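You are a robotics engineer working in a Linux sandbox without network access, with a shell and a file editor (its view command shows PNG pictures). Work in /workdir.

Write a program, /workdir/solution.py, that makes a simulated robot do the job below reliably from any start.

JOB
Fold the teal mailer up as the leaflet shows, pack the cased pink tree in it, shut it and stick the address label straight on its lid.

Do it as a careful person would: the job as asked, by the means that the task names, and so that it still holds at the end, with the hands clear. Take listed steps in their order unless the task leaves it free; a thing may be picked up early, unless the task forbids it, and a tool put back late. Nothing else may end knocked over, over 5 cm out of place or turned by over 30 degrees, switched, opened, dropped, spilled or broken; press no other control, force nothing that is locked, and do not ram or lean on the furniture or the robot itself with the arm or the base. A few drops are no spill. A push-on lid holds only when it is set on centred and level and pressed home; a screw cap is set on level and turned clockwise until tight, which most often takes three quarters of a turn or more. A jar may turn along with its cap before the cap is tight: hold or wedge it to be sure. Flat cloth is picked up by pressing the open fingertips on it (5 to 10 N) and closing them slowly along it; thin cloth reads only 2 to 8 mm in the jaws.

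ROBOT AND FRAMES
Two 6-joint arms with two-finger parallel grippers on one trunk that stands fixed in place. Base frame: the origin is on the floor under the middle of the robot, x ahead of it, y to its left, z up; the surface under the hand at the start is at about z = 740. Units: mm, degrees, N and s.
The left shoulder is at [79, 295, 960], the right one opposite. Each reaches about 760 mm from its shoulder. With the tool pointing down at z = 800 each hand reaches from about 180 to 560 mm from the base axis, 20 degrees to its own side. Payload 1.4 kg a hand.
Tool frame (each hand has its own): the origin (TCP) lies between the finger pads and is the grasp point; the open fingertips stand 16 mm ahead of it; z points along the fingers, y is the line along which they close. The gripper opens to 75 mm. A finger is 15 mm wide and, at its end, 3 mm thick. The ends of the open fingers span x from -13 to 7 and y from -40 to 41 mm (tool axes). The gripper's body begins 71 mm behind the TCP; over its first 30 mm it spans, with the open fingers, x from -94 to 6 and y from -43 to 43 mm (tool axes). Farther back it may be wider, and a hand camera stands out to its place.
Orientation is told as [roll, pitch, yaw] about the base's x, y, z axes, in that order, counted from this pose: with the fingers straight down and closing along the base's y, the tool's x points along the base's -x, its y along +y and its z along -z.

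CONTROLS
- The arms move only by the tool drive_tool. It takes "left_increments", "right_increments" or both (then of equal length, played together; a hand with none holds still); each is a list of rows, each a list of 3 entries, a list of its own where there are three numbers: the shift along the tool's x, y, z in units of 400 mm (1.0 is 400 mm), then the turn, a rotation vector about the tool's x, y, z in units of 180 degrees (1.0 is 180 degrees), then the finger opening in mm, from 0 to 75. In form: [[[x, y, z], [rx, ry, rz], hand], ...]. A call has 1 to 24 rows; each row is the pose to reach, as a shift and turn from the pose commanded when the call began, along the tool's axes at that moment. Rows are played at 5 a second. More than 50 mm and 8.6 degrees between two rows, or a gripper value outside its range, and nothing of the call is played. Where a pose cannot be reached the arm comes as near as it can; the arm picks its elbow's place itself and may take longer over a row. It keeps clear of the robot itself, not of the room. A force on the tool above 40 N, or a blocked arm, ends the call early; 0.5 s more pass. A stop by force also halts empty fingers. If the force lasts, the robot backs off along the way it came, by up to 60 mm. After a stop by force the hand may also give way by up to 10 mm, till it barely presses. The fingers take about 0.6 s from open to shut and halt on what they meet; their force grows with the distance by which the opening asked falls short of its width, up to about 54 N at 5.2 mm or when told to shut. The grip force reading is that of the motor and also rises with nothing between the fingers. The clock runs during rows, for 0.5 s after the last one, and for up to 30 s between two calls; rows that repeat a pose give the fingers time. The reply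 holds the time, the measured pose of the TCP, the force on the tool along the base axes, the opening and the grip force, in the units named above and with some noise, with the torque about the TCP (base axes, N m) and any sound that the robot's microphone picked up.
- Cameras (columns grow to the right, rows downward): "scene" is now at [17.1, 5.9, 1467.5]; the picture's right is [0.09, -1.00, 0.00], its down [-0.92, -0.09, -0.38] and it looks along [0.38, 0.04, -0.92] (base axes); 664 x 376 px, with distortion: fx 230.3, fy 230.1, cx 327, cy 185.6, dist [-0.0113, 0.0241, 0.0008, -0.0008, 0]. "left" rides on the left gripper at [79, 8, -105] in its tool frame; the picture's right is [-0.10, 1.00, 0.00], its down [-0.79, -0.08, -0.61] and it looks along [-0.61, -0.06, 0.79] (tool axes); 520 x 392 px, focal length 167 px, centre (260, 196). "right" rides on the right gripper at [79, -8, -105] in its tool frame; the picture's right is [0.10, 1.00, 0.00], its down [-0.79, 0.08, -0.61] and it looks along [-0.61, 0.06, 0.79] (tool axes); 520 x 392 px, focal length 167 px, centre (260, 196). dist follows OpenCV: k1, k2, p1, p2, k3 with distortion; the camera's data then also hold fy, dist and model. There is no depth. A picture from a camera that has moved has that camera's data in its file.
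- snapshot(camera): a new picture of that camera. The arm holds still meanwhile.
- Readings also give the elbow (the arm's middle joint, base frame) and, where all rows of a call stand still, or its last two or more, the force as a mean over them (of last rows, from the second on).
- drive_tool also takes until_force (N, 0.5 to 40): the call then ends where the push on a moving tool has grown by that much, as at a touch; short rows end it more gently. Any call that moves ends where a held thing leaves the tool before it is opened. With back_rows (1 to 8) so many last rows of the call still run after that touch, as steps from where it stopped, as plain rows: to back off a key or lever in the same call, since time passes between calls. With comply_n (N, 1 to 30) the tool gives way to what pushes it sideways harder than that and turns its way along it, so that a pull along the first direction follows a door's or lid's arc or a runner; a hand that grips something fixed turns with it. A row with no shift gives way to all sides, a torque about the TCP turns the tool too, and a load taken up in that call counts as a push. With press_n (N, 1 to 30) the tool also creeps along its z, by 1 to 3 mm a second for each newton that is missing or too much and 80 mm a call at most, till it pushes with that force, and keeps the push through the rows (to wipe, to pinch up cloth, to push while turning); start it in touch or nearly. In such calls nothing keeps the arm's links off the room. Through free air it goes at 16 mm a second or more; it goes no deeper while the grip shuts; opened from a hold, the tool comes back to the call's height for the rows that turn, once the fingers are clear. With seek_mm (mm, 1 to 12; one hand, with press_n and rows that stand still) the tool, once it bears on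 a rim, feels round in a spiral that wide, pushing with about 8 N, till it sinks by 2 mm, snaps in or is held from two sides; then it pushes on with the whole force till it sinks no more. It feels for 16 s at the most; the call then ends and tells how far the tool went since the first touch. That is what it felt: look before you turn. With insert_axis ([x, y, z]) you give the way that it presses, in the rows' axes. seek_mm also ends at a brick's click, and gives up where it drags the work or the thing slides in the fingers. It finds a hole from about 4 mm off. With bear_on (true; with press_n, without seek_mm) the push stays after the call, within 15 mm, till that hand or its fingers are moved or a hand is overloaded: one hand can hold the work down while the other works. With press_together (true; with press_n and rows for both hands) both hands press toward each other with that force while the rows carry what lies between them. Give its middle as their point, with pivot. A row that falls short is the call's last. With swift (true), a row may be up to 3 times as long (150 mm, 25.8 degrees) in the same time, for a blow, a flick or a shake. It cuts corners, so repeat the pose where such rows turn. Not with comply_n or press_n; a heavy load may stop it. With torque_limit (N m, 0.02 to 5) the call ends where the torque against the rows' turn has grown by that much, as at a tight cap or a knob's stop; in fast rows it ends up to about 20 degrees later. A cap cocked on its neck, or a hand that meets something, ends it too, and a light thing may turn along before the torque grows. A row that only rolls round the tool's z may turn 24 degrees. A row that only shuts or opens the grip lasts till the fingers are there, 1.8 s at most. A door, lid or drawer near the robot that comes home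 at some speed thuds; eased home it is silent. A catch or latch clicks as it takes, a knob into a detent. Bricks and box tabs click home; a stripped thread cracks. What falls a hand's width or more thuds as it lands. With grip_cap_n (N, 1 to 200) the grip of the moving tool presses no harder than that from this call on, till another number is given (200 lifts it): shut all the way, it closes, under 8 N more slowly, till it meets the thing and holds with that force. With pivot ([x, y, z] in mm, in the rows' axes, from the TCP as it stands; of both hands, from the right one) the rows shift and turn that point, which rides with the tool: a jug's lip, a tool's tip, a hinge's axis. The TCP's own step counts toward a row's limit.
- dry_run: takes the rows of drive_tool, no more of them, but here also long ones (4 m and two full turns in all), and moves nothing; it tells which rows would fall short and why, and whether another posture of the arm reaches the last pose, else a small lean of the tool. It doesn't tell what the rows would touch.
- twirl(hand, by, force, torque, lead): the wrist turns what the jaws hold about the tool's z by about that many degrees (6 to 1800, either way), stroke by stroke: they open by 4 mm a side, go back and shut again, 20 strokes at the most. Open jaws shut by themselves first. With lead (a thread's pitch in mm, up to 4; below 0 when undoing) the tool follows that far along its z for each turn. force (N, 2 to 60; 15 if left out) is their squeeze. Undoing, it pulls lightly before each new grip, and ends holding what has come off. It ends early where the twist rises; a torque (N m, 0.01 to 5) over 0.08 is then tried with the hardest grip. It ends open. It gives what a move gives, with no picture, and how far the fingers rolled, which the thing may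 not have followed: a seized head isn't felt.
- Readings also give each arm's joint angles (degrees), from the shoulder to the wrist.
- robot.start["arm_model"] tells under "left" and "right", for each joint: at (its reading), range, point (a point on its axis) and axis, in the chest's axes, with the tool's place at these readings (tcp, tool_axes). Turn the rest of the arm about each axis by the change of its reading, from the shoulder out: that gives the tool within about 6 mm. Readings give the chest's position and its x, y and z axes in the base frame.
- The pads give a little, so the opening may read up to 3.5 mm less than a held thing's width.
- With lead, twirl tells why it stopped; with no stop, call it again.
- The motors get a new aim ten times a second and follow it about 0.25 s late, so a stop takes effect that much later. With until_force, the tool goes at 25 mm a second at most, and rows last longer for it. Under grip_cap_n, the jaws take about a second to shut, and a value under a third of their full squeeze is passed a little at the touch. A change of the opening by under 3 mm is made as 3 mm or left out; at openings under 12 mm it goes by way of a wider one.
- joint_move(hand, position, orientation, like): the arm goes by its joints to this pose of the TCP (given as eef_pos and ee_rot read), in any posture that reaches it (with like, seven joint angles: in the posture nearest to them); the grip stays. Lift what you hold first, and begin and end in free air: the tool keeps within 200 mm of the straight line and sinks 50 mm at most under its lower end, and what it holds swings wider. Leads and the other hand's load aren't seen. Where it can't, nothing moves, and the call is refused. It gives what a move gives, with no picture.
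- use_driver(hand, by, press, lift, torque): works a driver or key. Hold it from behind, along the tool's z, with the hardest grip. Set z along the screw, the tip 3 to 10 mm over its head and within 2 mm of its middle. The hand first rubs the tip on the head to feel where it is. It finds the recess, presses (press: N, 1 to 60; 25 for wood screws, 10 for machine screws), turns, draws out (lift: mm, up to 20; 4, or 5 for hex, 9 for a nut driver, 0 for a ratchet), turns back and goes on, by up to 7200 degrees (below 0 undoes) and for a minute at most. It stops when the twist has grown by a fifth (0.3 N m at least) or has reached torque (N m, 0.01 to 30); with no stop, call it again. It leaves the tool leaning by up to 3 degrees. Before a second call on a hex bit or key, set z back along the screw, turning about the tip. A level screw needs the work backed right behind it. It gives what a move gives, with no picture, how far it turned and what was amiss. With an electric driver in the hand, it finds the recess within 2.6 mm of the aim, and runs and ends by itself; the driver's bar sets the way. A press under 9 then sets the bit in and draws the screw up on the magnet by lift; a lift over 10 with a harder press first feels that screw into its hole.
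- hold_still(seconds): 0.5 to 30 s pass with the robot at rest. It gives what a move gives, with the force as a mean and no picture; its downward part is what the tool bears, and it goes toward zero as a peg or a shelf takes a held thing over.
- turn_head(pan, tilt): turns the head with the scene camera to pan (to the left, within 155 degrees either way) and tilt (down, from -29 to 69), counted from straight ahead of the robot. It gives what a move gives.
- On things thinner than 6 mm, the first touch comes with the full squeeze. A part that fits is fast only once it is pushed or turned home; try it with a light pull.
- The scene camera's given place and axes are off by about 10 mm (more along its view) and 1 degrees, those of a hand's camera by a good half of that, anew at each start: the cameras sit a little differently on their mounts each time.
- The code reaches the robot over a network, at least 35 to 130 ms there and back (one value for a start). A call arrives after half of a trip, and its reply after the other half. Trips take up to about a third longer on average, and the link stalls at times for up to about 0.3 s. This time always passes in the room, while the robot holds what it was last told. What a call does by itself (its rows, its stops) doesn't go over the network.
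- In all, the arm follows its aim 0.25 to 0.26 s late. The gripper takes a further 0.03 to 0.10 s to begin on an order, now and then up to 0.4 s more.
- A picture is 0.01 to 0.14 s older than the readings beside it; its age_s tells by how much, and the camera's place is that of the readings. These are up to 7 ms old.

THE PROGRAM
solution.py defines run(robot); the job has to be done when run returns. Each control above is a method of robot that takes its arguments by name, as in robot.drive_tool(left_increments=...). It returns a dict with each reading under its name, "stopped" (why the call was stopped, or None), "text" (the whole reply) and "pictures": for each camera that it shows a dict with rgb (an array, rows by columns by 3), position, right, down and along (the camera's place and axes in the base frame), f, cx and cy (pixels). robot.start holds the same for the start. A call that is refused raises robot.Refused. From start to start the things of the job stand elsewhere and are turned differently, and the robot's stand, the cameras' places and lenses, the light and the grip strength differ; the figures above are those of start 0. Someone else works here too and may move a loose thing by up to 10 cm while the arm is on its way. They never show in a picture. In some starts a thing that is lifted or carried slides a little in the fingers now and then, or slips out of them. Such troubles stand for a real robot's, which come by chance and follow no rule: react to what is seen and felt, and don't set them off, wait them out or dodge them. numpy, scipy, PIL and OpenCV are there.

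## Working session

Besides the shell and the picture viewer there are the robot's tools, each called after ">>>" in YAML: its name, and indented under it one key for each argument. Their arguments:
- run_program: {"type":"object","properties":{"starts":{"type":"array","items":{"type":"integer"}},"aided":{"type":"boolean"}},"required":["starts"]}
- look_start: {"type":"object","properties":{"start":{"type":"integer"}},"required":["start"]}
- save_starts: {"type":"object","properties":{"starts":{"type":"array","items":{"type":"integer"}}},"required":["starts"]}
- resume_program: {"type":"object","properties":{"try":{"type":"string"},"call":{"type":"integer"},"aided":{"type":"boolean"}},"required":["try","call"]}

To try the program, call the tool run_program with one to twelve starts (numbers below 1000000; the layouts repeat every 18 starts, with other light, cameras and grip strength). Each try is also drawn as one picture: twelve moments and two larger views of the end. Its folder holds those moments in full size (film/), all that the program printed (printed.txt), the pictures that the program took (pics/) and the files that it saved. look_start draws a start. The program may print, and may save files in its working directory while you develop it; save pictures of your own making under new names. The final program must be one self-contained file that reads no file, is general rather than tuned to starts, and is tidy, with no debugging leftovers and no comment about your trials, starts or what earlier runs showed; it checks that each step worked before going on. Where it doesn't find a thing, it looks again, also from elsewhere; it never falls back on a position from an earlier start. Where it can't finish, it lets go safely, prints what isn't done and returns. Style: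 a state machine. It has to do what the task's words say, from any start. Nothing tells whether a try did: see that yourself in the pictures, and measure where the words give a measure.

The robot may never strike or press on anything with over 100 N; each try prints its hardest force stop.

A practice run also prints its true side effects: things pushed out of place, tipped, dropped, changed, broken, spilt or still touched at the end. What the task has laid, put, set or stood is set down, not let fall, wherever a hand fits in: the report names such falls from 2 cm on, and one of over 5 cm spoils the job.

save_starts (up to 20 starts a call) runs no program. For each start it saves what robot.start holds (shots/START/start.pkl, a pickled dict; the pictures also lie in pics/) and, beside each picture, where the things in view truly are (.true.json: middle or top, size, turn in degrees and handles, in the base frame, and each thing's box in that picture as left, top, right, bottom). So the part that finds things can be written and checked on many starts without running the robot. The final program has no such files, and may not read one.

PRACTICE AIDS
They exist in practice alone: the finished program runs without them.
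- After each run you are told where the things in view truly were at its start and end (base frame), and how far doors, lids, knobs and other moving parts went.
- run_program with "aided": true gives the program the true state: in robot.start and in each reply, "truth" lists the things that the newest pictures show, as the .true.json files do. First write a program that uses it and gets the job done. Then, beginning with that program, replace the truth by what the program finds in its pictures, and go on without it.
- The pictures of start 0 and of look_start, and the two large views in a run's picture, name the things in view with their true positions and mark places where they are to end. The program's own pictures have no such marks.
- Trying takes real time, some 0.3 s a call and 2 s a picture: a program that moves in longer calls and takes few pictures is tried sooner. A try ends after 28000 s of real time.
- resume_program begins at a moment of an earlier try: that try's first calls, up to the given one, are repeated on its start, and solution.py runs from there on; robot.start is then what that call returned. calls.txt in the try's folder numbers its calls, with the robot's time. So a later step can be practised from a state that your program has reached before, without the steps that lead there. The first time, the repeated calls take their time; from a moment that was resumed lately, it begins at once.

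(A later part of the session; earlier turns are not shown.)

```bash
cd /workdir; cat src/f_plan.py; cat dev/job.py
```

```text
from copy import copy
from e_body import *

# ---------------------------------------------------------------------------
# Choosing how a hand is turned. Paths are written for the mailer's left side, in its
# frame; for the right side they are mirrored.
# ---------------------------------------------------------------------------

MIRROR = {'left': np.eye(4), 'right': np.diag([1.0, -1.0, 1.0, 1.0])}
SAME_SIDE = {'left': np.arange(len(PANELS)),
             'right': np.array([INDEX[' '.join(OTHER.get(word, word) for word in p.name.split())] for p in PANELS])}
FINGER_DEPTH = np.tile(16 - FINGER_BALLS[:, 2], 2)
ROOM_NEEDED = np.r_[np.interp(FINGER_DEPTH, (3, 11, 22, 68), (-3, -1.5, 0, 4)), np.full(len(BODY_BALLS), 6),
                    np.full(sum(map(len, ARM_BALLS)), 12)]
ARM_ROOM = (RADII + ROOM_NEEDED)[HAND_BALLS:]
LID_PANELS = [panel for panel, rides in zip(PANELS, RIDES_ON) if rides[INDEX['lid']]]
TIP_CORNERS = np.array([(x, y, 16.0) for x in (-8, 6) for y in (-1.7, 1.7)])
TURNS = np.array([posed((0, 0, 0), yaw, pitch, roll, at=np.zeros(3))
                  for yaw in range(-180, 180, 15) for pitch in range(-60, 61, 10) for roll in range(-60, 61, 10)
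                  if np.hypot(pitch, roll) < 66])


def mirrored(side, poses):
    return MIRROR[side] @ poses @ MIRROR[side]


def pressing(newtons):
    return np.array([0.0, 0.0, -newtons])


def creased(folds, **angles):
    folds = folds.copy()
    for name, angle in angles.items():
        folds[INDEX[name.replace('_', ' ')]] = angle
    return folds


def frame_of(name, folds):
    return folded(folds)[INDEX[name]]


def poking(point, direction, turns=TURNS):
    """Poses of a shut hand, turned every way, whose foremost corner touches a point."""
    corners = carry(turns, TIP_CORNERS)
    depth = corners @ direction
    weight = np.exp(depth - depth.max(-1, keepdims=True))
    middle = (corners * weight[..., None]).sum(-2) / weight.sum(-1, keepdims=True)
    return shift(point - middle - (depth.max(-1) - middle @ direction)[..., None] * direction) @ turns


def crowding(spare):
    return np.exp(-np.maximum(spare, -30) / 3)


class Sweep:
    """The rims of the panels that move as the creases go through some states, at every moment of the way."""

    CELL, MARGIN = 4.0, 16

    def __init__(self, states):
        self.moves = RIDES_ON @ np.ptp(states, axis=0) > 0
        way, chosen = np.r_[0, np.cumsum(abs(np.diff(states, axis=0)).max(1))], self.moves[RIM_PANEL]
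        moments = vec(*[np.interp(np.arange(0, way[-1] + 1.5, 1.5), way, angles) for angles in states.T])
        self.points = np.array([apply(folded(folds)[RIM_PANEL[chosen]], RIM[chosen] + (0, 0, CARD / 2))
                                for folds in moments])
        self.low = self.points.min((0, 1), initial=0) - self.CELL * self.MARGIN

    @cached_property
    def field(self):
        cells = np.rint((self.points.reshape(-1, 3) - self.low) / self.CELL).astype(int)
        empty = np.ones(cells.max(0) + self.MARGIN + 1, bool)
        empty[tuple(cells.T)] = False
        return (self.CELL * ndimage.distance_transform_edt(empty) - CARD / 2).astype(np.float32)

    def distance(self, points):
        cells = np.moveaxis((points - self.low) / self.CELL, -1, 0)
        return ndimage.map_coordinates(self.field, cells, order=1, mode='nearest')


class Path:
    """Stages of a move, each with the poses that the tool could take (its ways), its opening and the crease
    angles. After the first, the fingers may touch the panels named. A snug path may come that much nearer to the
    card. A free path may change from one way to another. Where the hand presses down, it also exerts the force
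    `shove`. A hand that holds the mailer keeps clear, at its last stage, of the sweep that the other hand causes,
    and takes the share `lever` of that hand's push."""

    def __init__(self, stages, touching=(), free=False, bias=0.0, contact=TIP, press=0, shove=(0, 0, 0), sweep=None,
                 snug=0, lever=1):
        poses, gaps, folds = zip(*stages)
        self.poses = np.array(np.broadcast_arrays(*poses)).reshape(len(stages), -1, 4, 4)
        self.gaps, self.folds = np.array(gaps, float), np.array(folds)
        self.touching, self.free, self.contact = touching, free, contact
        self.press, self.presses = np.max(press), np.broadcast_to(press, len(stages))
        self.shove, self.sweep, self.lever, self.renew = np.array(shove, float), sweep, lever, None
        self.crease = np.ptp(self.folds, axis=0).argmax()
        self.slack, self.cost = np.full((2, *self.poses.shape[:2]), -99.0)
        needed = (RADII + ROOM_NEEDED)[:HAND_BALLS]
        for i, (poses, gap, folds) in enumerate(zip(self.poses, self.gaps, self.folds)):
            centres = hand_balls(poses, gap)
            ways = np.flatnonzero((centres[..., 2] - needed).min(1) > -3)
            centres = centres[ways]
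            card = card_distance(folded(folds), centres) + snug
            card[[INDEX[name] for name in touching if i], :, :FINGERS] = 99
            spare = np.minimum(card.min(0), np.minimum(centres[..., 2], self.off_sweep(i, centres)))
            self.slack[i, ways], self.cost[i, ways] = (spare - needed).min(1), crowding(spare - needed).sum(1)
        self.cost += bias
        if not free:
            self.slack[:] = self.slack.min(0)

    def part(self, stages):
        part = copy(self)
        for name in ('poses', 'gaps', 'folds', 'presses', 'slack', 'cost'):
            setattr(part, name, getattr(self, name)[stages].copy())
        return part

    def off_sweep(self, i, points):
        return self.sweep.distance(points) if self.sweep and i == len(self.folds) - 1 else 99

    def surroundings(self, body, hand, side, boxes, i, ways):
        """Joint angles, their margins, the arm's balls and their spare room, for ways of a stage."""
        q, gap = body.belief.joints(hand, boxes @ mirrored(side, self.poses[i, ways])), self.gaps[i]
        margin = joint_margin(q) - 4
        reached = margin > -3
        centres = body.belief.balls(hand, q[reached], gap)[0]
        spare = np.minimum(body.room.obstacles(centres) - np.maximum(ROOM_NEEDED, 5),
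                           beyond(PLATE, centres) - ROOM_NEEDED) - RADII
        local = carry(np.broadcast_to(MIRROR[side] @ inv(boxes), (len(q), 4, 4))[reached], centres[:, HAND_BALLS:])
        spare[:, HAND_BALLS:] = np.minimum(spare[:, HAND_BALLS:], self.off_sweep(i, local) - ARM_ROOM)
        command = q[reached]
        if self.presses[i]:
            force = pressing(self.presses[i]) + (boxes @ MIRROR[side])[..., :3, :3] @ self.shove
            command = loaded(hand, command, TIP, np.broadcast_to(force, (len(q), 3))[reached])
            margin[reached] = np.minimum(margin[reached], joint_margin(command) - 3)
        spare = np.minimum(spare, off_trunk(arm_balls(hand, command, gap)[0]) - RADII - BERTH)
        return q, margin, reached, centres, local, spare

    def leeway(self, body, hand, side, boxes):
        """Roughly, how much room (up to 12) the joints and the surroundings leave for each of many poses of the mailer."""
        def room(i, which, ways):
            _, margin, reached, _, arm, spare = self.surroundings(body, hand, side, boxes[which], i, ways)
            card = card_distance(folded(self.folds[i]), arm[:, -3:], LID_PANELS).min(0)
            spare[:, -3:] = np.minimum(spare[:, -3:], card - ARM_ROOM[-3:])
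            margin[reached] = np.minimum(margin[reached], spare.min(-1, initial=99) / 2)
            return margin

        stages = np.unique(np.rint(np.r_[np.linspace(0, len(self.poses) - 1, 5), 1, self.presses.argmax(),
                                         self.folds.sum(1).argmax()]))
        limit = np.full(len(boxes), 12.0)
        for group in stages.astype(int).reshape((-1, 1) if self.free else (1, -1))[::-1]:
            ways = np.flatnonzero(self.slack[group[0]] >= 0)
            ways, best = ways[::1 + len(ways) // 70], np.zeros(len(boxes))
            for batch in (ways[k::5] for k in range(5)):
                which, way = grid(np.flatnonzero(best < limit), batch).astype(int).T
                margin = limit[which]
                for i in group:
                    hopeful = margin > best[which]
                    which, way, margin = which[hopeful], way[hopeful], margin[hopeful]
                    for first in range(0, len(which), 5000):
                        part = slice(first, first + 5000)
                        margin[part] = np.minimum(margin[part], room(i, which[part], way[part]))
                np.maximum.at(best, which, margin)
            limit = best
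        return limit


class Plan:
    """The best way along a path for a hand and a pose of the mailer; its slack is below 0 where it is too tight."""

    def __init__(self, body, hand, side, path, box, others):
        self.hand, self.side, self.path, self.belief, self.holder = hand, side, path, body.belief, None
        self.slack, self.cost, self.slacks = -99.0, 1e6, np.full(path.slack.shape[1], -99.0)
        slack, cost = np.full(path.slack.shape, -99.0), np.full(path.slack.shape, 1e6)
        q = np.zeros(slack.shape + (6,))
        for i, box in enumerate(np.broadcast_to(box, (len(slack), 4, 4))):
            ways = np.flatnonzero((path.slack[i] > -3) & (path.free or slack[:i].min(0, initial=0) > -3))
            q[i, ways], margin, reached, centres, arm, spare = path.surroundings(body, hand, side, box, i, ways)
            ways, margin = ways[reached], margin[reached]
            if not len(ways):
                return
            other = ball_distance(centres, *(others[i] if isinstance(others, list) else others))
            spare = np.minimum(spare, other - 10 - RADII - ROOM_NEEDED)
            card = card_distance(folded(path.folds[i]), arm).min(0)
            spare[:, HAND_BALLS:] = np.minimum(spare[:, HAND_BALLS:], card - ARM_ROOM)
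            slack[i, ways] = np.minimum(np.minimum(spare.min(1), margin), path.slack[i, ways])
            cost[i, ways] = (path.cost[i, ways] + crowding(spare).sum(1) + crowding(spare.min(1) / 5)
                             + crowding(margin) + 3 * crowding(margin / 2.7)
                             + (slack[i, ways] < 0) * (30 - 40 * slack[i, ways]))
        for pose in body.shunned:
            cost += 3 * np.exp(-(norm(rotvec(inv(pose) @ mirrored(side, path.poses[1]))) / 12) ** 2)
        self.ways = self.smoothest(cost) if path.free else np.full(len(cost), cost.sum(0).argmin())
        stages = np.arange(len(cost))
        self.local, self.q = mirrored(side, path.poses[stages, self.ways]), q[stages, self.ways]
        self.contact = apply(MIRROR[side], np.broadcast_to(path.contact, (cost.shape[1], 3))[self.ways[-1]])
        self.slack, self.cost, self.slacks = slack[stages, self.ways].min(), cost[stages, self.ways].mean(), slack.min(0)
        if norm(rotvec(inv(self.local[:-1]) @ self.local[1:])).max() > 45 and path.free:
            self.slack = -99.0

    def smoothest(self, cost):
        """The cheapest sequence of ways that turns little from stage to stage."""
        kept = np.argsort(cost, 1)[:, :500]
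        turns = [self.path.poses[i, ways, :3, :3].reshape(-1, 9) for i, ways in enumerate(kept)]
        total, back = cost[0, kept[0]], []
        for i in range(1, len(cost)):
            angle = np.degrees(np.arccos(np.clip((turns[i] @ turns[i - 1].T - 1) / 2, -1, 1)))
            sums = total + (angle / 12) ** 2 + 1e3 * (angle > 27)
            back.append(sums.argmin(1))
            total = sums.min(1) + cost[i, kept[i]]
        choice = [total.argmin()]
        for link in back[::-1]:
            choice.append(link[choice[-1]])
        return kept[np.arange(len(cost)), choice[::-1]]

    def refresh(self):
        """Keep the way, but follow the creases as they are now believed to stand."""
        if self.path.renew:
            path = self.path.renew(self.belief.folds[SAME_SIDE[self.side]])
            self.local = mirrored(self.side, path.poses[np.arange(len(self.ways)), self.ways])

    @property
    def poses(self):
        """The poses in the room, for the place where the mailer is now believed to be."""
        return self.belief.box @ self.local

    def balls(self):
        """The arm's balls at each stage."""
        return [self.belief.balls(self.hand, q, gap) for q, gap in zip(self.q, self.path.gaps)]
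"logging wrapper round the whole job"
from h import *
import h, l_job, traceback, resource
from l_job import *
VERB[0]=0
def ypr(M): return Rotation.from_matrix((M@DOWN)[...,:3,:3]).as_euler('ZXY',degrees=True)[...,[0,2,1]].round().astype(int).tolist()
def mock(b): return getattr(b.robot.r,'mock',0) is True
def wrapm(cls,name,post=None,pre=None):
    f=getattr(cls,name)
    def g(s,*a,**k):
        t=time.time()
        if pre: pre(s,*a)
        r=f(s,*a,**k)
        if post: post(s,r,time.time()-t,*a)
        return r
    setattr(cls,name,g)
wrapm(Mover,'best_spot',lambda s,r,t,*a:print('  spot',SPOTS[r],f'{t:.0f}s'))
wrapm(Mover,'arrange',lambda s,p,t,*a:print('  use',p.hand[0]+p.side[0],f'{p.slack:.0f}',ypr(p.local[[1,-1]]),*(('hold',p.holder.path.touching[0],int(p.holder.path.gaps[0]),f'{p.holder.slack:.0f}') if p.holder else ()),'at',spot(s.belief.box).round(),f'{t:.0f}s'))
wrapm(Mover,'advance',lambda s,r,t,B:print('  advance',s.robot.n,len(B),r,spot(s.belief.box).round(),f'{t:.0f}s'))
wrapm(CaseHandler,'move_case',lambda s,r,t,P:print('  case to',spot(P).round(),s.robot.truth.get('cased pink tree',{}).get('centre')))
def wrench(b,h,point):
    "force and moment that the tool exerts at a point, from the joints' deflection"
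    a=b.arms[h]; L=levers(h,a.q,apply(forward(h,a.q),point)); L2=[levers(h,a.q,apply(forward(h,a.q),point)+1000*e)-L for e in np.eye(3)]
    return np.linalg.solve(np.c_[L,np.stack([L2[1][:,2],L2[2][:,0],L2[0][:,1]],1)],a.load)
def fm(v,d=0): return ' '.join(f'{x:.{d}f}' for x in v)
def st(b,h):
    at=b.arms[h].contact; I=inv(b.belief.box); M=I@b.tool(h); A=I@b.aim(h); w=wrench(b,h,at); R=I[:3,:3]
    return f"{b.robot.n} {h[0]} [{fm(apply(M,at),1)}] err [{fm(apply(M,at)-apply(A,at),1)}] rot [{fm(rotvec(M@inv(A)))}] F [{fm(R@w[:3])}] gap {b.arms[h].gap:.0f}>{b.arms[h].opening} {b.robot.last[h+'_grasp_force']:.0f}N"
def log(*a):
    with open('log.txt','a') as f: print(*a,file=f)
_play=Body.play; WATCH=[]; ECHO=[0]
def play(s,tracks,*a,**k):
    fr=sys._getframe(1); names=[]
    while fr and len(names)<2:
        if fr.f_code.co_name not in ('go','move','trace','grip','follow','braced','g','<lambda>'): names.append(fr.f_code.co_name)
        fr=fr.f_back
    try: return _play(s,tracks,*a,**k)
    finally:
        if not mock(s):
            for h in tracks:
                t=st(s,h)+' '+'<'.join(names); log(t)
                if ECHO[0] and names[0] not in('travel','settle'): print(t)
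            if names[0] not in('travel','settle'):
                for c in WATCH: s.snapshot(c)
Body.play=play
def spy(b,hand,point,direction,dist=(90,130,170),avoid=None):
    "put a hand where its camera sees a point of the mailer from about a direction"
    P=apply(b.belief.box,point); D=unit(b.belief.box[:3,:3]@np.array(direction,float)); rng=np.random.default_rng(0); N=40000
    d=unit(D+.35*rng.normal(size=(N,3))); T=posed((0,0,0),rng.uniform(-180,180,N),rng.uniform(-75,75,N),rng.uniform(-75,75,N))
    C=T@b.arms[hand].mount; r=rng.choice(dist,N); T=shift(P+d*r[:,None]-C[:,:3,3])@T; C=T@b.arms[hand].mount
    u=apply(inv(C),P); x,y=u[:,0]/u[:,2],u[:,1]/u[:,2]; q=b.belief.joints(hand,T)
    k=np.flatnonzero((u[:,2]>0)&(abs(x)<1.2)&(y>-.95)&(y<.6)&((y<-.3)|(abs(x)>.7))&(joint_margin(q)>4))
    cl=b.clearance(hand,q[k],75).min(-1)
    if avoid: cl=np.minimum(cl,(ball_distance(b.belief.balls(hand,q[k],75)[0],*avoid)-RADII).min(-1)-10)
    k=k[cl>12]; k=k[np.argmax(d[k]@D-r[k]/1000)]; print('spy',d[k]@D,r[k]); b.travel(hand,T[k],75)
def line(b):
    R=b.robot; T=R.truth; B=b.belief; out=[]
    tru={short(n):t['now'] for n,t in T.items() if 'now' in t and n in R.fresh}
    for p,a,l in zip(PANELS,B.folds,B.locked):
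        n=short(p.name); t=tru.get(n); old=SEEN.get(n,(0,0))
        if abs(a-old[0])>3 or t is not None and abs(t-old[1])>3: out.append(f"{n} {'?' if t is None else round(t)}/{a:.0f}"); SEEN[n]=(a,old[1] if t is None else t)
    m=T.get('teal mailer') if 'teal mailer' in R.fresh else None
    return ' '.join(out)+(f" | box {m['centre'][0]:.0f} {m['centre'][1]:.0f} {wrap(m['yaw']+90):.0f}"+(f" TILT {m['tilt']}" if m['tilt']>1 else '') if m else ' |')+' est '+' '.join(f'{v:.0f}' for v in spot(B.box))
SEEN={}; STOP=[None]
class Halt(BaseException): pass
def logged(state):
    w=state.work
    def g(b):
        if state.name==STOP[0]: save(b); raise Halt
        n,t=b.robot.n,time.time(); save(b); r='TROUBLE'
        try: r=w(b); return r
        finally:
            log('##',b.robot.n,state.name,r)
            if b.robot.n>n or r is not True: print(f'{n}-{b.robot.n} [{b.index}] {state.name}: {r} |',line(b),f'{time.time()-t:.0f}s {resource.getrusage(0).ru_maxrss>>10}M',flush=True)
    state.work=g
for s in STATES: logged(s)
def save(b):
    if mock(b): return
    R=b.robot; b.robot=None; pickle.dump(b,open(f'ck{R.n}.pkl','wb')); b.robot=R
def go(b,stop=None):
    STOP[0]=stop
    try: b.run()
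    except Halt: print('halt',b.robot.n)
def resume(robot,run,n,index=None,stop=None):
    b=ready(robot,run,n,index); go(b,stop); return b
def ready(robot,run,n,index=None):
    b=load(robot,run,n)
    if run<'096': B=b.belief; B.anchor=B.anchor@nudge(B.x[B.BOX]); B.x[B.BOX]=0
    if not isinstance(b,Job): b.__class__=Job; b.failures=Counter(); b.doubts=[]
    b.failures=Counter(); b.clicked=getattr(b,'clicked',False); b.shunned=[]; b.mishaps=[]; b.redo=set()
    if not hasattr(b.belief,'locked'): b.belief.locked=np.arange(len(PANELS))==0
    for s in SIDE: b.belief.locked[INDEX[s+' top']]=True
    for a in b.arms.values(): a.held=getattr(a,'held',np.zeros((0,4)))
    if getattr(b,'room',None) is None:
        _,name,v,_,_=pickle.load(open(glob.glob(f'/workdir/runs/{run}/scene1.pkl')[0],'rb')); b.room=Room(v,b.camera(name,v))
    if index is not None: b.index=index if isinstance(index,int) else [s.name for s in STATES].index(index)
    if mock(b):
        b.see=lambda n,c:b.room.tree; b.see_case=lambda h,P:P; b.seek=lambda n:True; b.see_label=lambda:b.room.feeder
        b.packed=lambda:b.room.tree is None or norm((inv(b.belief.box)@b.room.tree)[:2,3])<20
        b.label_on_lid=lambda c=iter([False]+9*[True]):b.park_both() or next(c)
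        f=Hands.close_side; 
        for s in STATES:
            if getattr(s,'act',None) is f: s.act=lambda j,p:f(j,p) or setattr(j,'clicked',True) or True
    return b
def run(robot): go(Job(Logged(robot)))
```

```bash
cd /workdir; cat src/e_body.py; cat src/d_belief.py
```

```text
from contextlib import suppress
from copy import deepcopy
from functools import partial
from operator import attrgetter
from scipy.sparse import csgraph, csr_array
from scipy.spatial.distance import cdist
from dd_room import *

# ---------------------------------------------------------------------------
# Moving the arms to true poses, and looking
# ---------------------------------------------------------------------------

RAISED = np.array([-20, -5, 90, 75, 90, 0.0])   # joint angles of an arm that is high over the table


class Trouble(Exception):
    """A step has not gone as it should."""


class Slip(Trouble):
    """What a hand held has left it."""


class Stroke:
    """Poses for a tool to pass, with its opening and the force that its point `at` exerts at each."""

    def __init__(self, poses, gap=None, force=(0, 0, 0), at=None):
        self.poses, self.at = np.reshape(poses, (-1, 4, 4)), at
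        self.gaps = None if gap is None else np.broadcast_to(gap, len(self.poses))
        self.forces = np.broadcast_to(force, (len(self.poses), 3))

    def end(self):
        return Stroke(self.poses[-1], None if self.gaps is None else self.gaps[-1], self.forces[-1], self.at)


class Arm:
    def __init__(self, hand, start):
        self.hand, self.gap, self.held, self.contact = hand, 75.0, np.zeros((0, 4)), TIP
        self.read(start)
        self.adopt()
        self.given_mount = inv(self.measured) @ View(start['pictures'][hand]).given
        self.mount = self.given_mount

    def read(self, reply):
        R = Rotation.from_euler('xyz', reply[f'{self.hand}_ee_rot'], degrees=True)
        self.measured = shift(reply[f'{self.hand}_eef_pos']) @ spin(R.as_rotvec(degrees=True)) @ DOWN
        self.q = inverse(self.hand, self.measured)
        self.opening = reply[f'{self.hand}_finger_gap']

    def adopt(self):
        """Take the measured pose as the commanded one."""
        self.command, self.goal, self.force, self.lead = self.measured, self.q, np.zeros(3), np.zeros(6)

    @property
    def load(self):
        """Torques of the motors beyond the arm's weight."""
        return STIFFNESS * np.radians(inverse(self.hand, self.command) - self.q)

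    def lead_rows(self, goals):
        """How far each joint's command has to be ahead of it, against friction."""
        leads = []
        for step in np.diff(np.vstack([self.goal, goals]), axis=0):
            moving = abs(step) > 0.02
            self.lead = np.where(moving, np.clip(self.lead + 2 * step, -FRICTION, FRICTION), self.lead)
            leads.append(self.lead)
        return np.array(leads)


def loaded(hand, q, contact, force):
    """The joint commands with which a point of the tool exerts a force while the arm stands at q."""
    torques = (levers(hand, q, apply(forward(hand, q), contact)) @ force[..., None])[..., 0]
    return q + torques * (FLEX + np.degrees(1 / STIFFNESS))


def joined(ball_sets):
    return tuple(np.concatenate(part) for part in zip(*ball_sets))


def ball_distance(points, centres, radii):
    flat = points.reshape(-1, 3)
    parts = np.array_split(flat, 1 + len(flat) * len(radii) // 10 ** 6)
    return np.concatenate([(cdist(part, centres) - radii).min(1) for part in parts]).reshape(points.shape[:-1])


def row_count(A, B, pace, turn):
    return int(np.ceil(max(norm(B[:3, 3] - A[:3, 3]) / pace, norm(rotvec(inv(A) @ B)) / turn, 1e-6)))


class Body:
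    """The robot together with what is believed about it and the mailer."""

    def __init__(self, robot):
        self.robot, self.belief, self.room = robot, Belief(), None
        self.arms = {hand: Arm(hand, robot.start) for hand in SIDE}
        self.random, self.clicked = np.random.default_rng(0), False
        self.shunned, self.mishaps = [], []   # poses of a hand and spots of the mailer with which the present job failed

    def call(self, control, **arguments):
        try:
            reply = getattr(self.robot, control)(**arguments)
        except self.robot.Refused as refusal:
            raise Trouble(f'{control} was refused: {refusal}')
        if 'time_s' in reply:
            for arm in self.arms.values():
                arm.read(reply)
        self.clicked |= any(line.startswith('heard') and 'click' in line for line in reply['text'].splitlines())
        return reply

    def tool(self, hand):
        arm = self.arms[hand]
        return self.belief.tool(hand, arm.q, arm.load)

    def aim(self, hand):
        return self.belief.tool(hand, self.arms[hand].goal)

    def balls_at(self, hand, q, gap, load=0):
        """Balls that cover an arm and what it holds."""
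        (centres, radii), held = self.belief.balls(hand, q, gap, load), self.arms[hand].held
        return np.concatenate([centres, carry(self.belief.tool(hand, q, load), held[:, :3])], -2), np.r_[radii, held[:, 3]]

    def balls(self, hand):
        arm = self.arms[hand]
        return self.balls_at(hand, arm.q, max(arm.opening, 0), arm.load)

    def wait(self, seconds):
        for part in np.diff(np.linspace(0, seconds, int(np.ceil(seconds / 30)) + 1)):
            self.call('hold_still', seconds=float(part))

    def play(self, tracks, rest=0, **options):
        """Play rows of (joint goals, openings, forces) for one hand or both; returns the replies' text."""
        commands, gaps = {}, {}
        for hand, (goals, openings, forces) in tracks.items():
            arm = self.arms[hand]
            q = loaded(hand, goals, arm.contact, forces) + arm.lead_rows(goals)
            commands[hand] = np.concatenate([[arm.command], forward(hand, np.clip(q, Q_MIN + 1, Q_MAX - 1))])
            gaps[hand] = np.clip(openings, 0, 75)
            arm.goal, arm.gap, arm.force = goals[-1], gaps[hand][-1], forces[-1]
        rows = []
        for i in range(len(goals)):
            count = max(row_count(C[i], C[i + 1], 48, 8.4) for C in commands.values())
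            rows += [{hand: (blend(C[i], C[i + 1], (k + 1) / count), gaps[hand][i]) for hand, C in commands.items()}
                     for k in range(count)]
        rows += rest * rows[-1:]
        text = ''
        for first in range(0, len(rows), 24):
            chunk = rows[first:first + 24]
            for hand in tracks:
                steps = inv(self.arms[hand].command) @ np.array([row[hand][0] for row in chunk])
                options[f'{hand}_increments'] = [
                    [(step[:3, 3] / 400).tolist(), (rotvec(step) / 180).tolist(), float(row[hand][1])]
                    for step, row in zip(steps, chunk)]
            reply = self.call('drive_tool', **options)
            text += reply['text']
            if reply['stopped'] or 'out of reach' in reply['text']:
                for hand in tracks:
                    self.arms[hand].adopt()
                reason = reply['stopped'] or 'out of reach'
                raise (Slip if 'left the tool' in reason else Trouble)(f'a move ended early: {reason}')
            for hand in tracks:
                self.arms[hand].command = chunk[-1][hand][0]
        return text

    def move(self, strokes, sliding=False, **options):
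        """Move the tools along straight lines through the poses of their strokes. Where card is meant to be
        sliding in the fingers, a stop for that is passed over."""
        for _ in range(4 * sliding):
            with suppress(Slip):
                return self.trace(strokes, **options)
            strokes = {hand: stroke.end() for hand, stroke in strokes.items()}
        return self.trace(strokes, **options)

    def trace(self, strokes, pace=20, turn=5, rest=0, **options):
        keys = {}
        for hand, stroke in strokes.items():
            arm = self.arms[hand]
            arm.contact = arm.contact if stroke.at is None else stroke.at
            gaps = np.full(len(stroke.poses), arm.gap) if stroke.gaps is None else stroke.gaps
            keys[hand] = (np.concatenate([[self.aim(hand)], stroke.poses]), np.r_[arm.gap, gaps],
                          np.vstack([arm.force, stroke.forces]))
        parts = {hand: [] for hand in keys}
        for i in range(len(stroke.poses)):
            count = max(max(row_count(poses[i], poses[i + 1], pace, turn), int(norm(forces[i + 1] - forces[i]) / 5))
                        for poses, _, forces in keys.values())
            t = np.arange(1, count + 1) / count
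            for hand, (poses, gaps, forces) in keys.items():
                goals = self.belief.joints(hand, blend(poses[i], poses[i + 1], t))
                if joint_margin(goals).min() < -6:
                    raise Trouble(f'the {hand} hand cannot follow its path')
                parts[hand].append((goals, gaps[i] + t * (gaps[i + 1] - gaps[i]),
                                    forces[i] + t[:, None] * (forces[i + 1] - forces[i])))
        return self.play({hand: [np.concatenate(p) for p in zip(*parts[hand])] for hand in parts}, rest, **options)

    def go(self, hand, poses, gap=None, force=(0, 0, 0), at=None, **options):
        return self.move({hand: Stroke(poses, gap, force, at)}, **options)

    def can_take(self, hand, pose, force):
        """Tells if the command for a pose and a force stays within the joints' range and off the trunk."""
        command = loaded(hand, self.belief.joints(hand, pose), TIP, force)
        return joint_margin(command) > 1.5 and (off_trunk(arm_balls(hand, command, 0)[0]) - RADII).min() > BERTH - 4

    def grip(self, hand, gap, rest=3, **options):
        arm = self.arms[hand]
        return self.play({hand: (arm.goal[None], np.array([gap]), arm.force[None])}, rest, **options)

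    def settle(self, hand, pose=None, within=0.8):
        """In free air, trim the command until the fingertips are where they should be."""
        arm = self.arms[hand]
        if pose is not None:
            self.go(hand, pose, rest=1)
        for _ in range(4):
            if norm(apply(arm.measured, TIP) - apply(forward(hand, arm.goal), TIP)) < within:
                return
            miss = arm.goal - arm.q
            arm.lead = np.clip(arm.lead + miss + 0.5 * FRICTION * np.sign(miss) * (abs(miss) > 0.08), -1.2, 1.2)
            self.grip(hand, arm.gap, rest=1)

    def distances(self, centres, others):
        """Distances of points from the things on the table, the table, the trunk and the other arm's balls."""
        table = centres[..., 2] - TABLE
        things = self.room.obstacles(centres) if self.room else table
        return things, table, off_trunk(centres) - BERTH / 2, ball_distance(centres, *others) - 10

    def clearance(self, hand, q, gap):
        """Distances of an arm at the readings q from the mailer, and those other distances."""
        centres, radii = self.balls_at(hand, q, gap)
        card = card_distance(self.belief.box @ folded(self.belief.folds), centres).min(0)
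        return (np.stack([card, *self.distances(centres, self.balls(OTHER[hand]))], -2) - radii).min(-1)

    def free_way(self, hand, start, end, gap):
        """Joint angles that lead through free air from one posture to another, by a road map whose roads are
        checked as they are needed. Near its ends the way may be about as tight as they are."""
        ends = np.array([start, end])
        tight, tools = np.minimum(self.clearance(hand, ends, gap), 25), self.belief.tool(hand, ends)
        marks = np.array([TIP, WRIST_CENTRE])

        def lack(q):
            if not len(q):
                return np.zeros(0)
            away = norm(carry(self.belief.tool(hand, q), marks)[:, None] - carry(tools, marks)).mean(-1)
            needed = np.minimum((tight + away[..., None] / 8).min(1) - 3, 22)
            return np.maximum((needed - self.clearance(hand, q, gap)).max(1), -joint_margin(q))

        def road(a, b):
            return np.linspace(a, b, int(abs(b - a).max() / 1.5) + 2)[1:]

        if lack(road(start, end)).max() <= 0:
            return road(start, end)
        height, lean = grid((15, 40, 90, 150), (0, 0.5, 1)).T[..., None]
        above = shift(0, 0, (1 - lean) * height) @ tools @ shift(0, 0, -lean * height)
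        share = np.array([0.15, 0.3, 0.6, 1])[:, None, None]
        nodes = np.vstack([ends, *self.belief.joints(hand, above), *(ends + share * (RAISED - ends)),
                           *(ends + share * (RAISED - ends) * (0, 1, 1, 1, 0, 0))])
        for allowed in (0, 0, 0, 3, 6, 12):
            nodes = nodes[(lack(nodes) <= allowed) | (np.arange(len(nodes)) < 2)]
            nodes = nodes[np.r_[:min(len(nodes), 40), max(len(nodes) - 40, 40):len(nodes)]]
            lengths, checked = cdist(*2 * [nodes * (1, 1, 1, 0.6, 0.6, 0.4)]) ** 1.2 + 8, set()
            first, second = np.triu_indices(len(nodes), 1)
            for t in (0.5, 0.25, 0.75):
                free = lack(nodes[first] + t * (nodes[second] - nodes[first])) <= allowed
                lengths[first[~free], second[~free]] = lengths[second[~free], first[~free]] = 0
                first, second = first[free], second[free]
            for _ in range(100):
                before, chain = csgraph.dijkstra(lengths, indices=1, return_predecessors=True)[1], [0]
                while chain[-1] not in (1, -9999):
                    chain.append(before[chain[-1]])
                if chain[-1] != 1:
                    break
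                for a, b in zip(chain, chain[1:]):
                    if (a, b) not in checked and lack(road(nodes[a], nodes[b])).max() > allowed:
                        lengths[a, b] = lengths[b, a] = 0
                        break
                    checked.add((a, b))
                else:
                    return np.vstack([road(nodes[a], nodes[b]) for a, b in zip(chain, chain[1:])])
            seeds = ends[self.random.integers(2, size=80)]
            seeds += self.random.random((80, 1)) ** 2 * (nodes[self.random.integers(len(nodes), size=80)] - seeds)
            steps = self.random.normal((0, -0.4, -0.4, 0, 0, 0), 1, seeds.shape) * self.random.uniform(2, 15, (80, 1))
            nodes = np.vstack([nodes, seeds + steps])
        raise Trouble(f'no free way for the {hand} hand')

    def travel(self, hand, pose, gap=None):
        """Take a hand through free air to a pose, slowly where it passes near things."""
        arm = self.arms[hand]
        gap = arm.gap if gap is None else gap
        start, end = arm.goal, self.belief.joints(hand, pose)
        if joint_margin(end) < 0:
            raise Trouble(f'the {hand} hand cannot reach its place')
        if gap < arm.gap - 3:
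            self.grip(hand, gap, rest=2)
        q = self.free_way(hand, start, end, arm.opening if len(arm.held) else arm.gap)
        tools = forward(hand, np.vstack([start, q]))
        haste = np.clip(self.clearance(hand, q, arm.gap)[:, :2].min(1) / 45, 0.3, 1)
        effort = np.cumsum(np.maximum(norm(np.diff(tools[:, :3, 3], axis=0)) / 36,
                                      norm(rotvec(inv(tools[:-1]) @ tools[1:])) / 8) / haste)
        marks = np.linspace(0, effort[-1], int(effort[-1]) + 2)[1:]
        q = vec(*[np.interp(marks, np.r_[0, effort], column) for column in np.vstack([start, q]).T])
        self.play({hand: (q, np.full(len(q), arm.gap), np.zeros((len(q), 3)))}, rest=1)
        if gap != arm.gap:
            self.grip(hand, gap, rest=2)

    def snapshot(self, camera):
        return View(self.call('snapshot', camera=camera)['pictures'][camera])

    def camera(self, name, view, x=None):
        """The true pose of the camera that took a picture just now."""
        if name == 'scene':
            return self.belief.scene(view.given, x)
        arm = self.arms[name]
        return self.belief.tool(name, inverse(name, view.given @ inv(arm.given_mount)), arm.load, x) @ arm.mount

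    def both_arms(self):
        return joined(map(self.balls, SIDE))

    def sight(self, name, view):
        riding = np.concatenate([np.full(len(self.balls(hand)[1]), hand == name) for hand in SIDE])
        return view, partial(self.camera, name, view), np.repeat((0.3, 0.03) if name == 'scene' else (0.7, 0.15), 3), riding

    def look(self, *cameras, guesses=(), views=None):
        """Learn from the pictures of these cameras if the mailer fits them. Each guess (crease angles by name)
        is tried too. A poor fit is tried again with more doubt. A panel that is not seen is sought, if a guess
        names it or all cameras are looking."""
        views = views or {name: self.snapshot(name) for name in cameras}
        sights, balls, belief = [self.sight(*item) for item in views.items()], self.both_arms(), self.belief
        belief.doubt()

        def attempt(guess, doubt=0, first=None, handicap=8):
            trial = deepcopy(belief)
            trial.doubt(doubt)
            trial.x = trial.x if first is None else first.copy()
            for crease, angle in guess.items():
                trial.expect_fold(crease, angle, 7)
            for _ in range(3):
                fit = trial.fit(sights, balls)
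                moved, trial.x = abs(fit.x - trial.x).max(), fit.x
                if moved < 3:
                    break
            fit.merit -= handicap
            return fit

        by_merit = attrgetter('merit')
        best = max([attempt({}, handicap=0), *map(attempt, guesses)], key=by_merit)
        for doubt in (6, 15, 40):
            if best.share < 0.72:
                best = max(best, attempt({}, doubt, handicap=20), key=by_merit)
        named = np.array([len(views) > 2 or any(panel.name in guess for guess in guesses) for panel in PANELS])
        sought = belief.locked | (abs(belief.folds) < 2) | ~named
        while best.share > 0.35 and sought.sum() < len(PANELS) and (suspects := best.suspects(~sought)):
            sought[suspects[0]] = True
            angle = best.scan(suspects[0])
            if abs(angle - best.folds[suspects[0]]) > 5:
                best = max(best, attempt({PANELS[suspects[0]].name: angle}, 2, best.x, 14), key=by_merit)
        if best.good:
            belief.x, belief.P = best.x, best.P
        return best
from c_sight import *

# ---------------------------------------------------------------------------
# What is believed about the arms, the cameras and the mailer: one Kalman filter
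# ---------------------------------------------------------------------------


class Belief:
    JOINTS = {'left': slice(0, 6), 'right': slice(6, 12)}
    SEAT = {'left': slice(12, 18), 'right': slice(18, 24)}
    STAND, SCENE, BOX, FOLDS = slice(24, 30), slice(30, 36), slice(36, 42), slice(42, 42 + len(PANELS))

    def __init__(self):
        sigma = np.r_[2 * [1.5, 1.5, 1.5, 2, 2, 2], 2 * [1.5, 1.5, 1.5, 0.3, 0.3, 0.3], 5, 5, 5, 0.5, 0.7, 0.5,
                      10, 10, 14, 1, 1, 1, 20, 20, 0.1, 0.03, 0.03, 4, np.full(len(PANELS), 0.2)]
        self.x, self.P = np.zeros(len(sigma)), np.diag(sigma ** 2)
        self.x[self.STAND][4] = -0.6
        self.anchor = on_table(0, 0, 0)
        self.locked = np.array([panel.name.endswith(('bottom', 'top')) for panel in PANELS])   # too narrow to be seen

    def seat(self, hand, x):
        return nudge(x[..., self.STAND], (60, 0, 960)) @ nudge(x[..., self.SEAT[hand]], shoulder(hand))

    def links_at(self, hand, q, load, x=None):
        """The angles that the links truly have at the readings q."""
        x = self.x if x is None else x
        return q + x[..., self.JOINTS[hand]] - FLEX * (weight_torque(hand, q) + load)

    def tool(self, hand, q, load=0, x=None):
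        x = self.x if x is None else x
        return self.seat(hand, x) @ forward(hand, self.links_at(hand, q, load, x))

    def joints(self, hand, M):
        """The readings at which the unloaded tool truly has the pose M."""
        q = inverse(hand, inv(self.seat(hand, self.x)) @ M) - self.x[self.JOINTS[hand]]
        return q + FLEX * weight_torque(hand, q)

    def balls(self, hand, q, gap, load=0):
        centres, radii = arm_balls(hand, self.links_at(hand, q, load), gap)
        return carry(self.seat(hand, self.x), centres), radii

    def scene(self, given, x=None):
        return given @ nudge((self.x if x is None else x)[..., self.SCENE])

    def box_at(self, x):
        return nudge(x[..., self.BOX], self.anchor[:3, 3]) @ self.anchor

    @property
    def box(self):
        return self.box_at(self.x)

    @property
    def folds(self):
        return self.x[self.FOLDS]

    def fold(self, name):
        return self.folds[INDEX[name]]

    def reset(self, index, value, sigma):
        self.x[index], self.P[index, :], self.P[:, index] = value, 0, 0
        self.P[index, index] = np.square(sigma)

    def expect_fold(self, name, angle, sigma):
        self.reset(self.FOLDS.start + INDEX[name], angle, 0.3 if name.endswith('top') else sigma)

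    def lock_fold(self, name, angle, sigma=0.5):
        self.expect_fold(name, angle, sigma)
        self.locked[INDEX[name]] = True

    def doubt(self, scale=1.0):
        """Creases that have been bent creep unless they are locked, and the mailer is easily nudged."""
        bent = np.minimum(abs(self.folds), 50)
        bent[INDEX['lid']] = bent[INDEX['back']] / 2
        index = np.r_[self.BOX, self.FOLDS]
        self.P[index, index] += np.square(scale * np.r_[0.15, 0.15, 0, 0, 0, 0.1, (0.1 + bent / 35) * ~self.locked])

    def expect_box(self, pose=None, slide=0.0, turn=0.0, tilt=0.05):
        """The mailer may have moved on the table, to about this pose."""
        self.anchor = on_table(*spot(self.box if pose is None else pose))
        index = self.BOX.start + np.arange(6)
        self.x[index] = 0
        self.P[index, index] += np.square([slide, slide, 0, 0, 0, turn])
        self.reset(index[2:5], 0, [0.1 + tilt, tilt, tilt])

    def fit(self, sights, balls):
        """Fit the mailer to pictures. A sight is a picture, its camera's pose as a function of the states,
        the doubt that is left in that pose, and which of the balls that hide things ride with the camera."""
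        states = self.x + 1e-3 * np.vstack([0 * self.x, np.eye(len(self.x))])
        shots, H, noises = [], [np.eye(len(self.x))[self.FOLDS]], [np.full(len(PANELS), 0.2)]
        for view, camera_at, noise, riding in sights:
            cameras = inv(self.box_at(states)) @ camera_at(states)
            shots.append(Shot(view, cameras[0], apply(inv(self.box), balls[0]), balls[1], riding))
            moves, about = cameras[1:] @ inv(cameras[0]), shots[-1].about
            H.append(1e3 * np.c_[apply(moves, about) - about, rotvec(moves)].T)
            noises.append(noise)
        H = np.vstack(H)
        prior = H @ self.P @ H.T + np.diag(np.concatenate(noises) ** 2)
        fit, gain = Fit(shots, self.folds, prior), self.P @ H.T @ inv(prior)
        fit.x, fit.P = self.x + gain @ fit.change, self.P - gain @ (prior - fit.spread) @ gain.T
        return fit
```

```bash
cd /workdir; cat src/dd_room.py; cat dev/ed.py dev/mk.py dev/mall.sh; ls runs | tail -15
```

```text
from contextlib import contextmanager
from functools import cached_property
from scipy import ndimage
from d_belief import *

# ---------------------------------------------------------------------------
# The other things on the table
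# ---------------------------------------------------------------------------

CASE = np.array([100.0, 52.0, 41.0])
LABEL, LABEL_HEIGHT = np.array([86.0, 56.0]), 75.0


def outline(half_x, half_y, z, count=8):
    t = np.linspace(-0.9, 0.9, count)
    return np.vstack([grid(t * half_x, (-half_y, half_y), [z]), grid((-half_x, half_x), t * half_y, [z])])


class Tints:
    """Maps of how much each pixel of a picture has of a quality."""

    def __init__(self, view):
        self.view = view
        self.red, self.green, self.blue = np.moveaxis(view.rgb / np.maximum(view.light, 25)[..., None], 2, 0)

    @cached_property
    def pink(self):
        return np.clip(np.minimum(4 * (self.red - self.green), 8 * (self.blue - self.green) + 0.8), 0, 1)

    @cached_property
    def brown(self):
        return np.clip(np.minimum(3 * (self.red - self.blue) - 0.3, 8 * (self.green - self.blue)), 0, 1)

    @cached_property
    def teal(self):
        return np.clip(4 * (np.minimum(self.green, self.blue) - self.red) - 0.4, 0, 1)

    @cached_property
    def gaudy(self):
        """Coloured, but neither teal nor green."""
        return np.clip(5 * (np.maximum(self.red, self.blue - 0.2) - np.minimum(self.green, self.blue)) - 0.8, 0, 1)

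    @cached_property
    def bright(self):
        """The logarithm of the brightness; teal does not count as dark."""
        return np.log(self.view.light + 1.5 * np.maximum(self.view.teal - 8, 0) + 10)

    @cached_property
    def dark(self):
        return np.clip(2.2 - 4 * self.view.rgb.max(2) / np.percentile(self.view.light, 65), 0, 1)

    @cached_property
    def line(self):
        """Darker than both its sides."""
        around = cv2.morphologyEx(self.view.light, cv2.MORPH_CLOSE, np.ones((7, 7), np.uint8))
        return np.clip(2 * (1 - self.view.light / np.maximum(around, 20)), 0, 1)


class Pattern:
    """How a thing looks: parts of (tint, weight, points in its frame), and the score that makes it sure."""

    def __init__(self, enough, *parts):
        self.enough, self.parts = enough, parts

    def score(self, tints, camera, poses):
        total = 0
        for tint, weight, points in self.parts:
            pixels = tints.view.project(camera, carry(poses, points))
            values = ndimage.map_coordinates(getattr(tints, tint), pixels.T[::-1], order=1, mode='nearest')
            total = total + weight * values.mean(0) - (~tints.view.shows(pixels, 0)).mean(-1) * 0.3
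        return total

    def find(self, tints, camera, spots, step=(8, 8, 10)):
        """The best pose on the table near any of the spots (x, y, yaw), or None."""
        if not len(spots):
            return None
        scores = np.concatenate([self.score(tints, camera, on_table(*part.T))
                                 for part in np.array_split(spots, 1 + len(spots) // 5000)])
        best = spots[np.argsort(scores)[-36:]]
        around = grid(*3 * [(0, -1, 1)]) * step
        for scale in np.repeat((0.5, 0.25, 0.12, 0.05), 3):
            tries = best[:, None] + scale * around
            scores = self.score(tints, camera, on_table(*tries.reshape(-1, 3).T)).reshape(len(best), -1)
            best = tries[np.arange(len(best)), scores.argmax(1)]
        return on_table(*best[scores.max(1).argmax()]) if scores.max() > self.enough else None


def label_edges(reach):
    return [('bright', 0.5, outline(*(LABEL / 2 - reach), LABEL_HEIGHT)),
            ('bright', -0.5, outline(*(LABEL / 2 + reach), LABEL_HEIGHT))]


TREE = Pattern(1.0, ('pink', 0.8, grid((14, 24, 34), (-10, 0, 10), [24])),
               ('brown', 0.8, grid((-37, -31), (-10, 0, 10), [22])), ('line', 1.2, outline(48.5, 24.5, 3, 12)),
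               ('gaudy', -1.5, outline(62, 40, 20)), ('gaudy', -0.7, grid((-15, -5), (-14, 14), [22])))
TREE_NEARBY = Pattern(0.9, *TREE.parts[:2], ('gaudy', -1.5, outline(56, 32, 0)),
                      *[('dark', 1.2, outline(49.5, 25.5, z, 12)) for z in (2, 6)],
                      *[('dark', -0.87, outline(*size, 12)) for size in ((52, 28, -2), (46, 22, 11), (54, 30, 10))])
FEEDER = Pattern(0.6, *label_edges(4), ('bright', 0.5, grid((-30, 0, 30), (-15, 15), [LABEL_HEIGHT])),
                 ('bright', -0.25, grid((58, 88), (-45, 0, 45), [LABEL_HEIGHT])),
                 ('bright', -0.25, grid((0, 30), (-45, 45), [LABEL_HEIGHT])),
                 ('teal', -1, outline(55, 40, LABEL_HEIGHT)))
LABEL_ON_FEEDER = Pattern(0.4, *label_edges(1.2), *label_edges(3))
TREE_IN_MAILER = Pattern(0.5, *TREE.parts[:2])
LABEL_ON_LID = Pattern(0.8, ('teal', -1, outline(*(LABEL / 2 - 3), WALL)), ('teal', 1, outline(*(LABEL / 2 + 3), WALL)))
LEAFLET = Pattern(0.6, ('bright', 1, grid([5], np.linspace(-200, 200, 21), [3])),
                  ('bright', -1, grid([-6], np.linspace(-200, 200, 21), [0])),
                  ('teal', 0.4, grid((30, 40), (90, 105, 120), [45])),
                  ('teal', 0.4, grid((25, 45), (-65, -85, -140), [45])),
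                  ('teal', -2, grid((-5, 5), np.linspace(-200, 200, 21), [3])),
                  ('teal', -1, grid((30, 40), (-190, -20, 20, 190), [45])))


def block(pose, low, high):
    """The planes that bound a box."""
    return np.c_[np.vstack([np.eye(3), -np.eye(3)]), np.r_[-np.array(high), low]] @ inv(pose)


def find_tree(view, camera):
    tints, cells = Tints(view), grid(np.arange(150, 800, 7.0), np.arange(-450, 560, 7.0), [TABLE + 24])
    pixels = view.project(camera, cells)
    seen = view.shows(pixels) & (apply(inv(camera), cells)[:, 2] > 20)
    crowns = cells[seen & (sample(cv2.blur(tints.pink, (5, 5)), pixels[None])[0] > 0.3), None]
    yaws = np.arange(0, 360, 10)
    return TREE.find(tints, camera, vec(crowns[..., 0] - 24 * cosd(yaws), crowns[..., 1] - 24 * sind(yaws),
                                        yaws).reshape(-1, 3))


def find_feeder(view, camera):
    return FEEDER.find(Tints(view), camera, grid(np.arange(220, 760, 10.0), np.arange(-520, 520, 10.0),
                                                 np.arange(-60, 61, 15)))


def find_leaflet(view, camera):
    return LEAFLET.find(Tints(view), camera, grid(np.arange(520, 860, 6.0), np.arange(-240, 241, 20.0),
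                                                  np.arange(-30, 31, 2)), (6, 20, 2))


FINDERS = {'tree': find_tree, 'feeder': find_feeder, 'leaflet': find_leaflet}


class Room:
    """What stands on the table, from a picture of the scene. Things that were not found are None."""

    CELL, daring = 4.0, 0
    AXES = np.arange(0, 900, CELL), np.arange(-800, 800, CELL)

    def __init__(self, view, camera):
        tints = Tints(view)
        self.tree, self.feeder, self.leaflet = (find(view, camera) for find in FINDERS.values())
        xs, ys = self.AXES
        cells = grid(xs, ys, [TABLE]).reshape(len(xs), len(ys), 3)
        brown, teal, gaudy = (top_view(view, camera, image, cells)[0] for image in (tints.brown, tints.teal, tints.gaudy))
        middle = (abs(cells[..., 1]) < 300) & (teal < 0.3)
        floor = ((brown > 0.3) & middle).sum(1) > 0.6 * middle.sum(1)
        self.edge = max([185.0, *xs[floor & (xs < 450)]])
        clutter = (gaudy > 0.3) & (cells[..., 0] > self.edge + 8) & (cells[..., 0] < 760)
        if self.tree is not None:
            clutter &= (abs(apply(inv(self.tree), cells)[..., :2]) > CASE[:2] / 2 + 22).any(-1)
        low = ndimage.binary_opening(ndimage.binary_closing(clutter, np.ones((2, 2))), np.ones((5, 5)))
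        tall = ndimage.binary_opening(clutter & (brown > 0.3), np.ones((16, 12)))
        self.clutter = [(self.CELL * ndimage.distance_transform_edt(~mask) - 4, TABLE + height)
                        for mask, height in ((low, 68), (tall, 220)) if mask.any()]

    @contextmanager
    def without(self, name, daring=0):
        """A thing that a hand goes for is no obstacle meanwhile. The others are drawn generously, so a daring hand
        may come that much nearer to them."""
        pose, self.daring = getattr(self, name), daring
        setattr(self, name, None)
        try:
            yield pose
        finally:
            setattr(self, name, pose)
            self.daring = 0

    def obstacles(self, points):
        """Distance of points from the things on the table."""
        bodies = []
        if self.feeder is not None:
            bodies += [block(self.feeder, (-22, -60, 0), (102, 60, 77)), block(self.feeder, (-45, -30, 68), (0, 30, 77))]
        if self.leaflet is not None:
            bodies.append(block(self.leaflet @ spin(0, 33, 0), (-3, -230, -99), (300, 230, 420)))
        if self.tree is not None:
            bodies.append(block(self.tree, (-52, -28, 0), (52, 28, 42)))
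        result = np.full(points.shape[:-1], 999.0)
        for planes in bodies:
            result = np.minimum(result, beyond(planes, points))
        i, j = ((points[..., k] - axis[0]).clip(0, np.ptp(axis)) / self.CELL + 0.5 for k, axis in enumerate(self.AXES))
        for field, top in self.clutter:
            beside = field[i.astype(int), j.astype(int)].clip(0)
            result = np.minimum(result, np.sqrt(beside ** 2 + (points[..., 2] - top).clip(0) ** 2))
        return result + self.daring
def sub(f,a,b,n=1):
    p=f'/workdir/src/{f}.py'; s=open(p).read()
    assert s.count(a)>=1,(f,a)
    if n==1: assert s.count(a)==1,(f,a,s.count(a))
    open(p,'w').write(s.replace(a,b))
def between(f,a,b,new):
    p=f'/workdir/src/{f}.py'; s=open(p).read(); i=s.index(a); j=s.index(b,i) if b else len(s)
    open(p,'w').write(s[:i]+new+s[j:])
"python3 mk.py RUN N INDEX [stop]: the job on the mock robot from a checkpoint"
from job import *
a=sys.argv; os.makedirs('/tmp/mock',exist_ok=True); os.chdir('/tmp/mock')
resume(Mock(),a[1],int(a[2]),int(a[3]) if len(a)>3 else None,a[4] if len(a)>4 else None)
#!/bin/bash
export OMP_NUM_THREADS=1 OPENBLAS_NUM_THREADS=1
# the job on the mock robot for the calibrated layouts
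cd /workdir/dev
for L in "$@"; do R=104_start$L; [ -d ../runs/$R ] || R=049_start$L
 nice -n 19 python3 mk.py $R $(ls ../runs/$R/ck*.pkl | grep -o 'ck[0-9]*' | tr -d ck | sort -n | tail -1) 2 > ../w/m$L.txt 2>&1; done
110_start25
110_start43
110_start7
111_start36
111_start39
111_start52
111_start79
112_start20
112_start22
112_start23
112_start26
112_start28
112_start54
112_start70
112_start97
```

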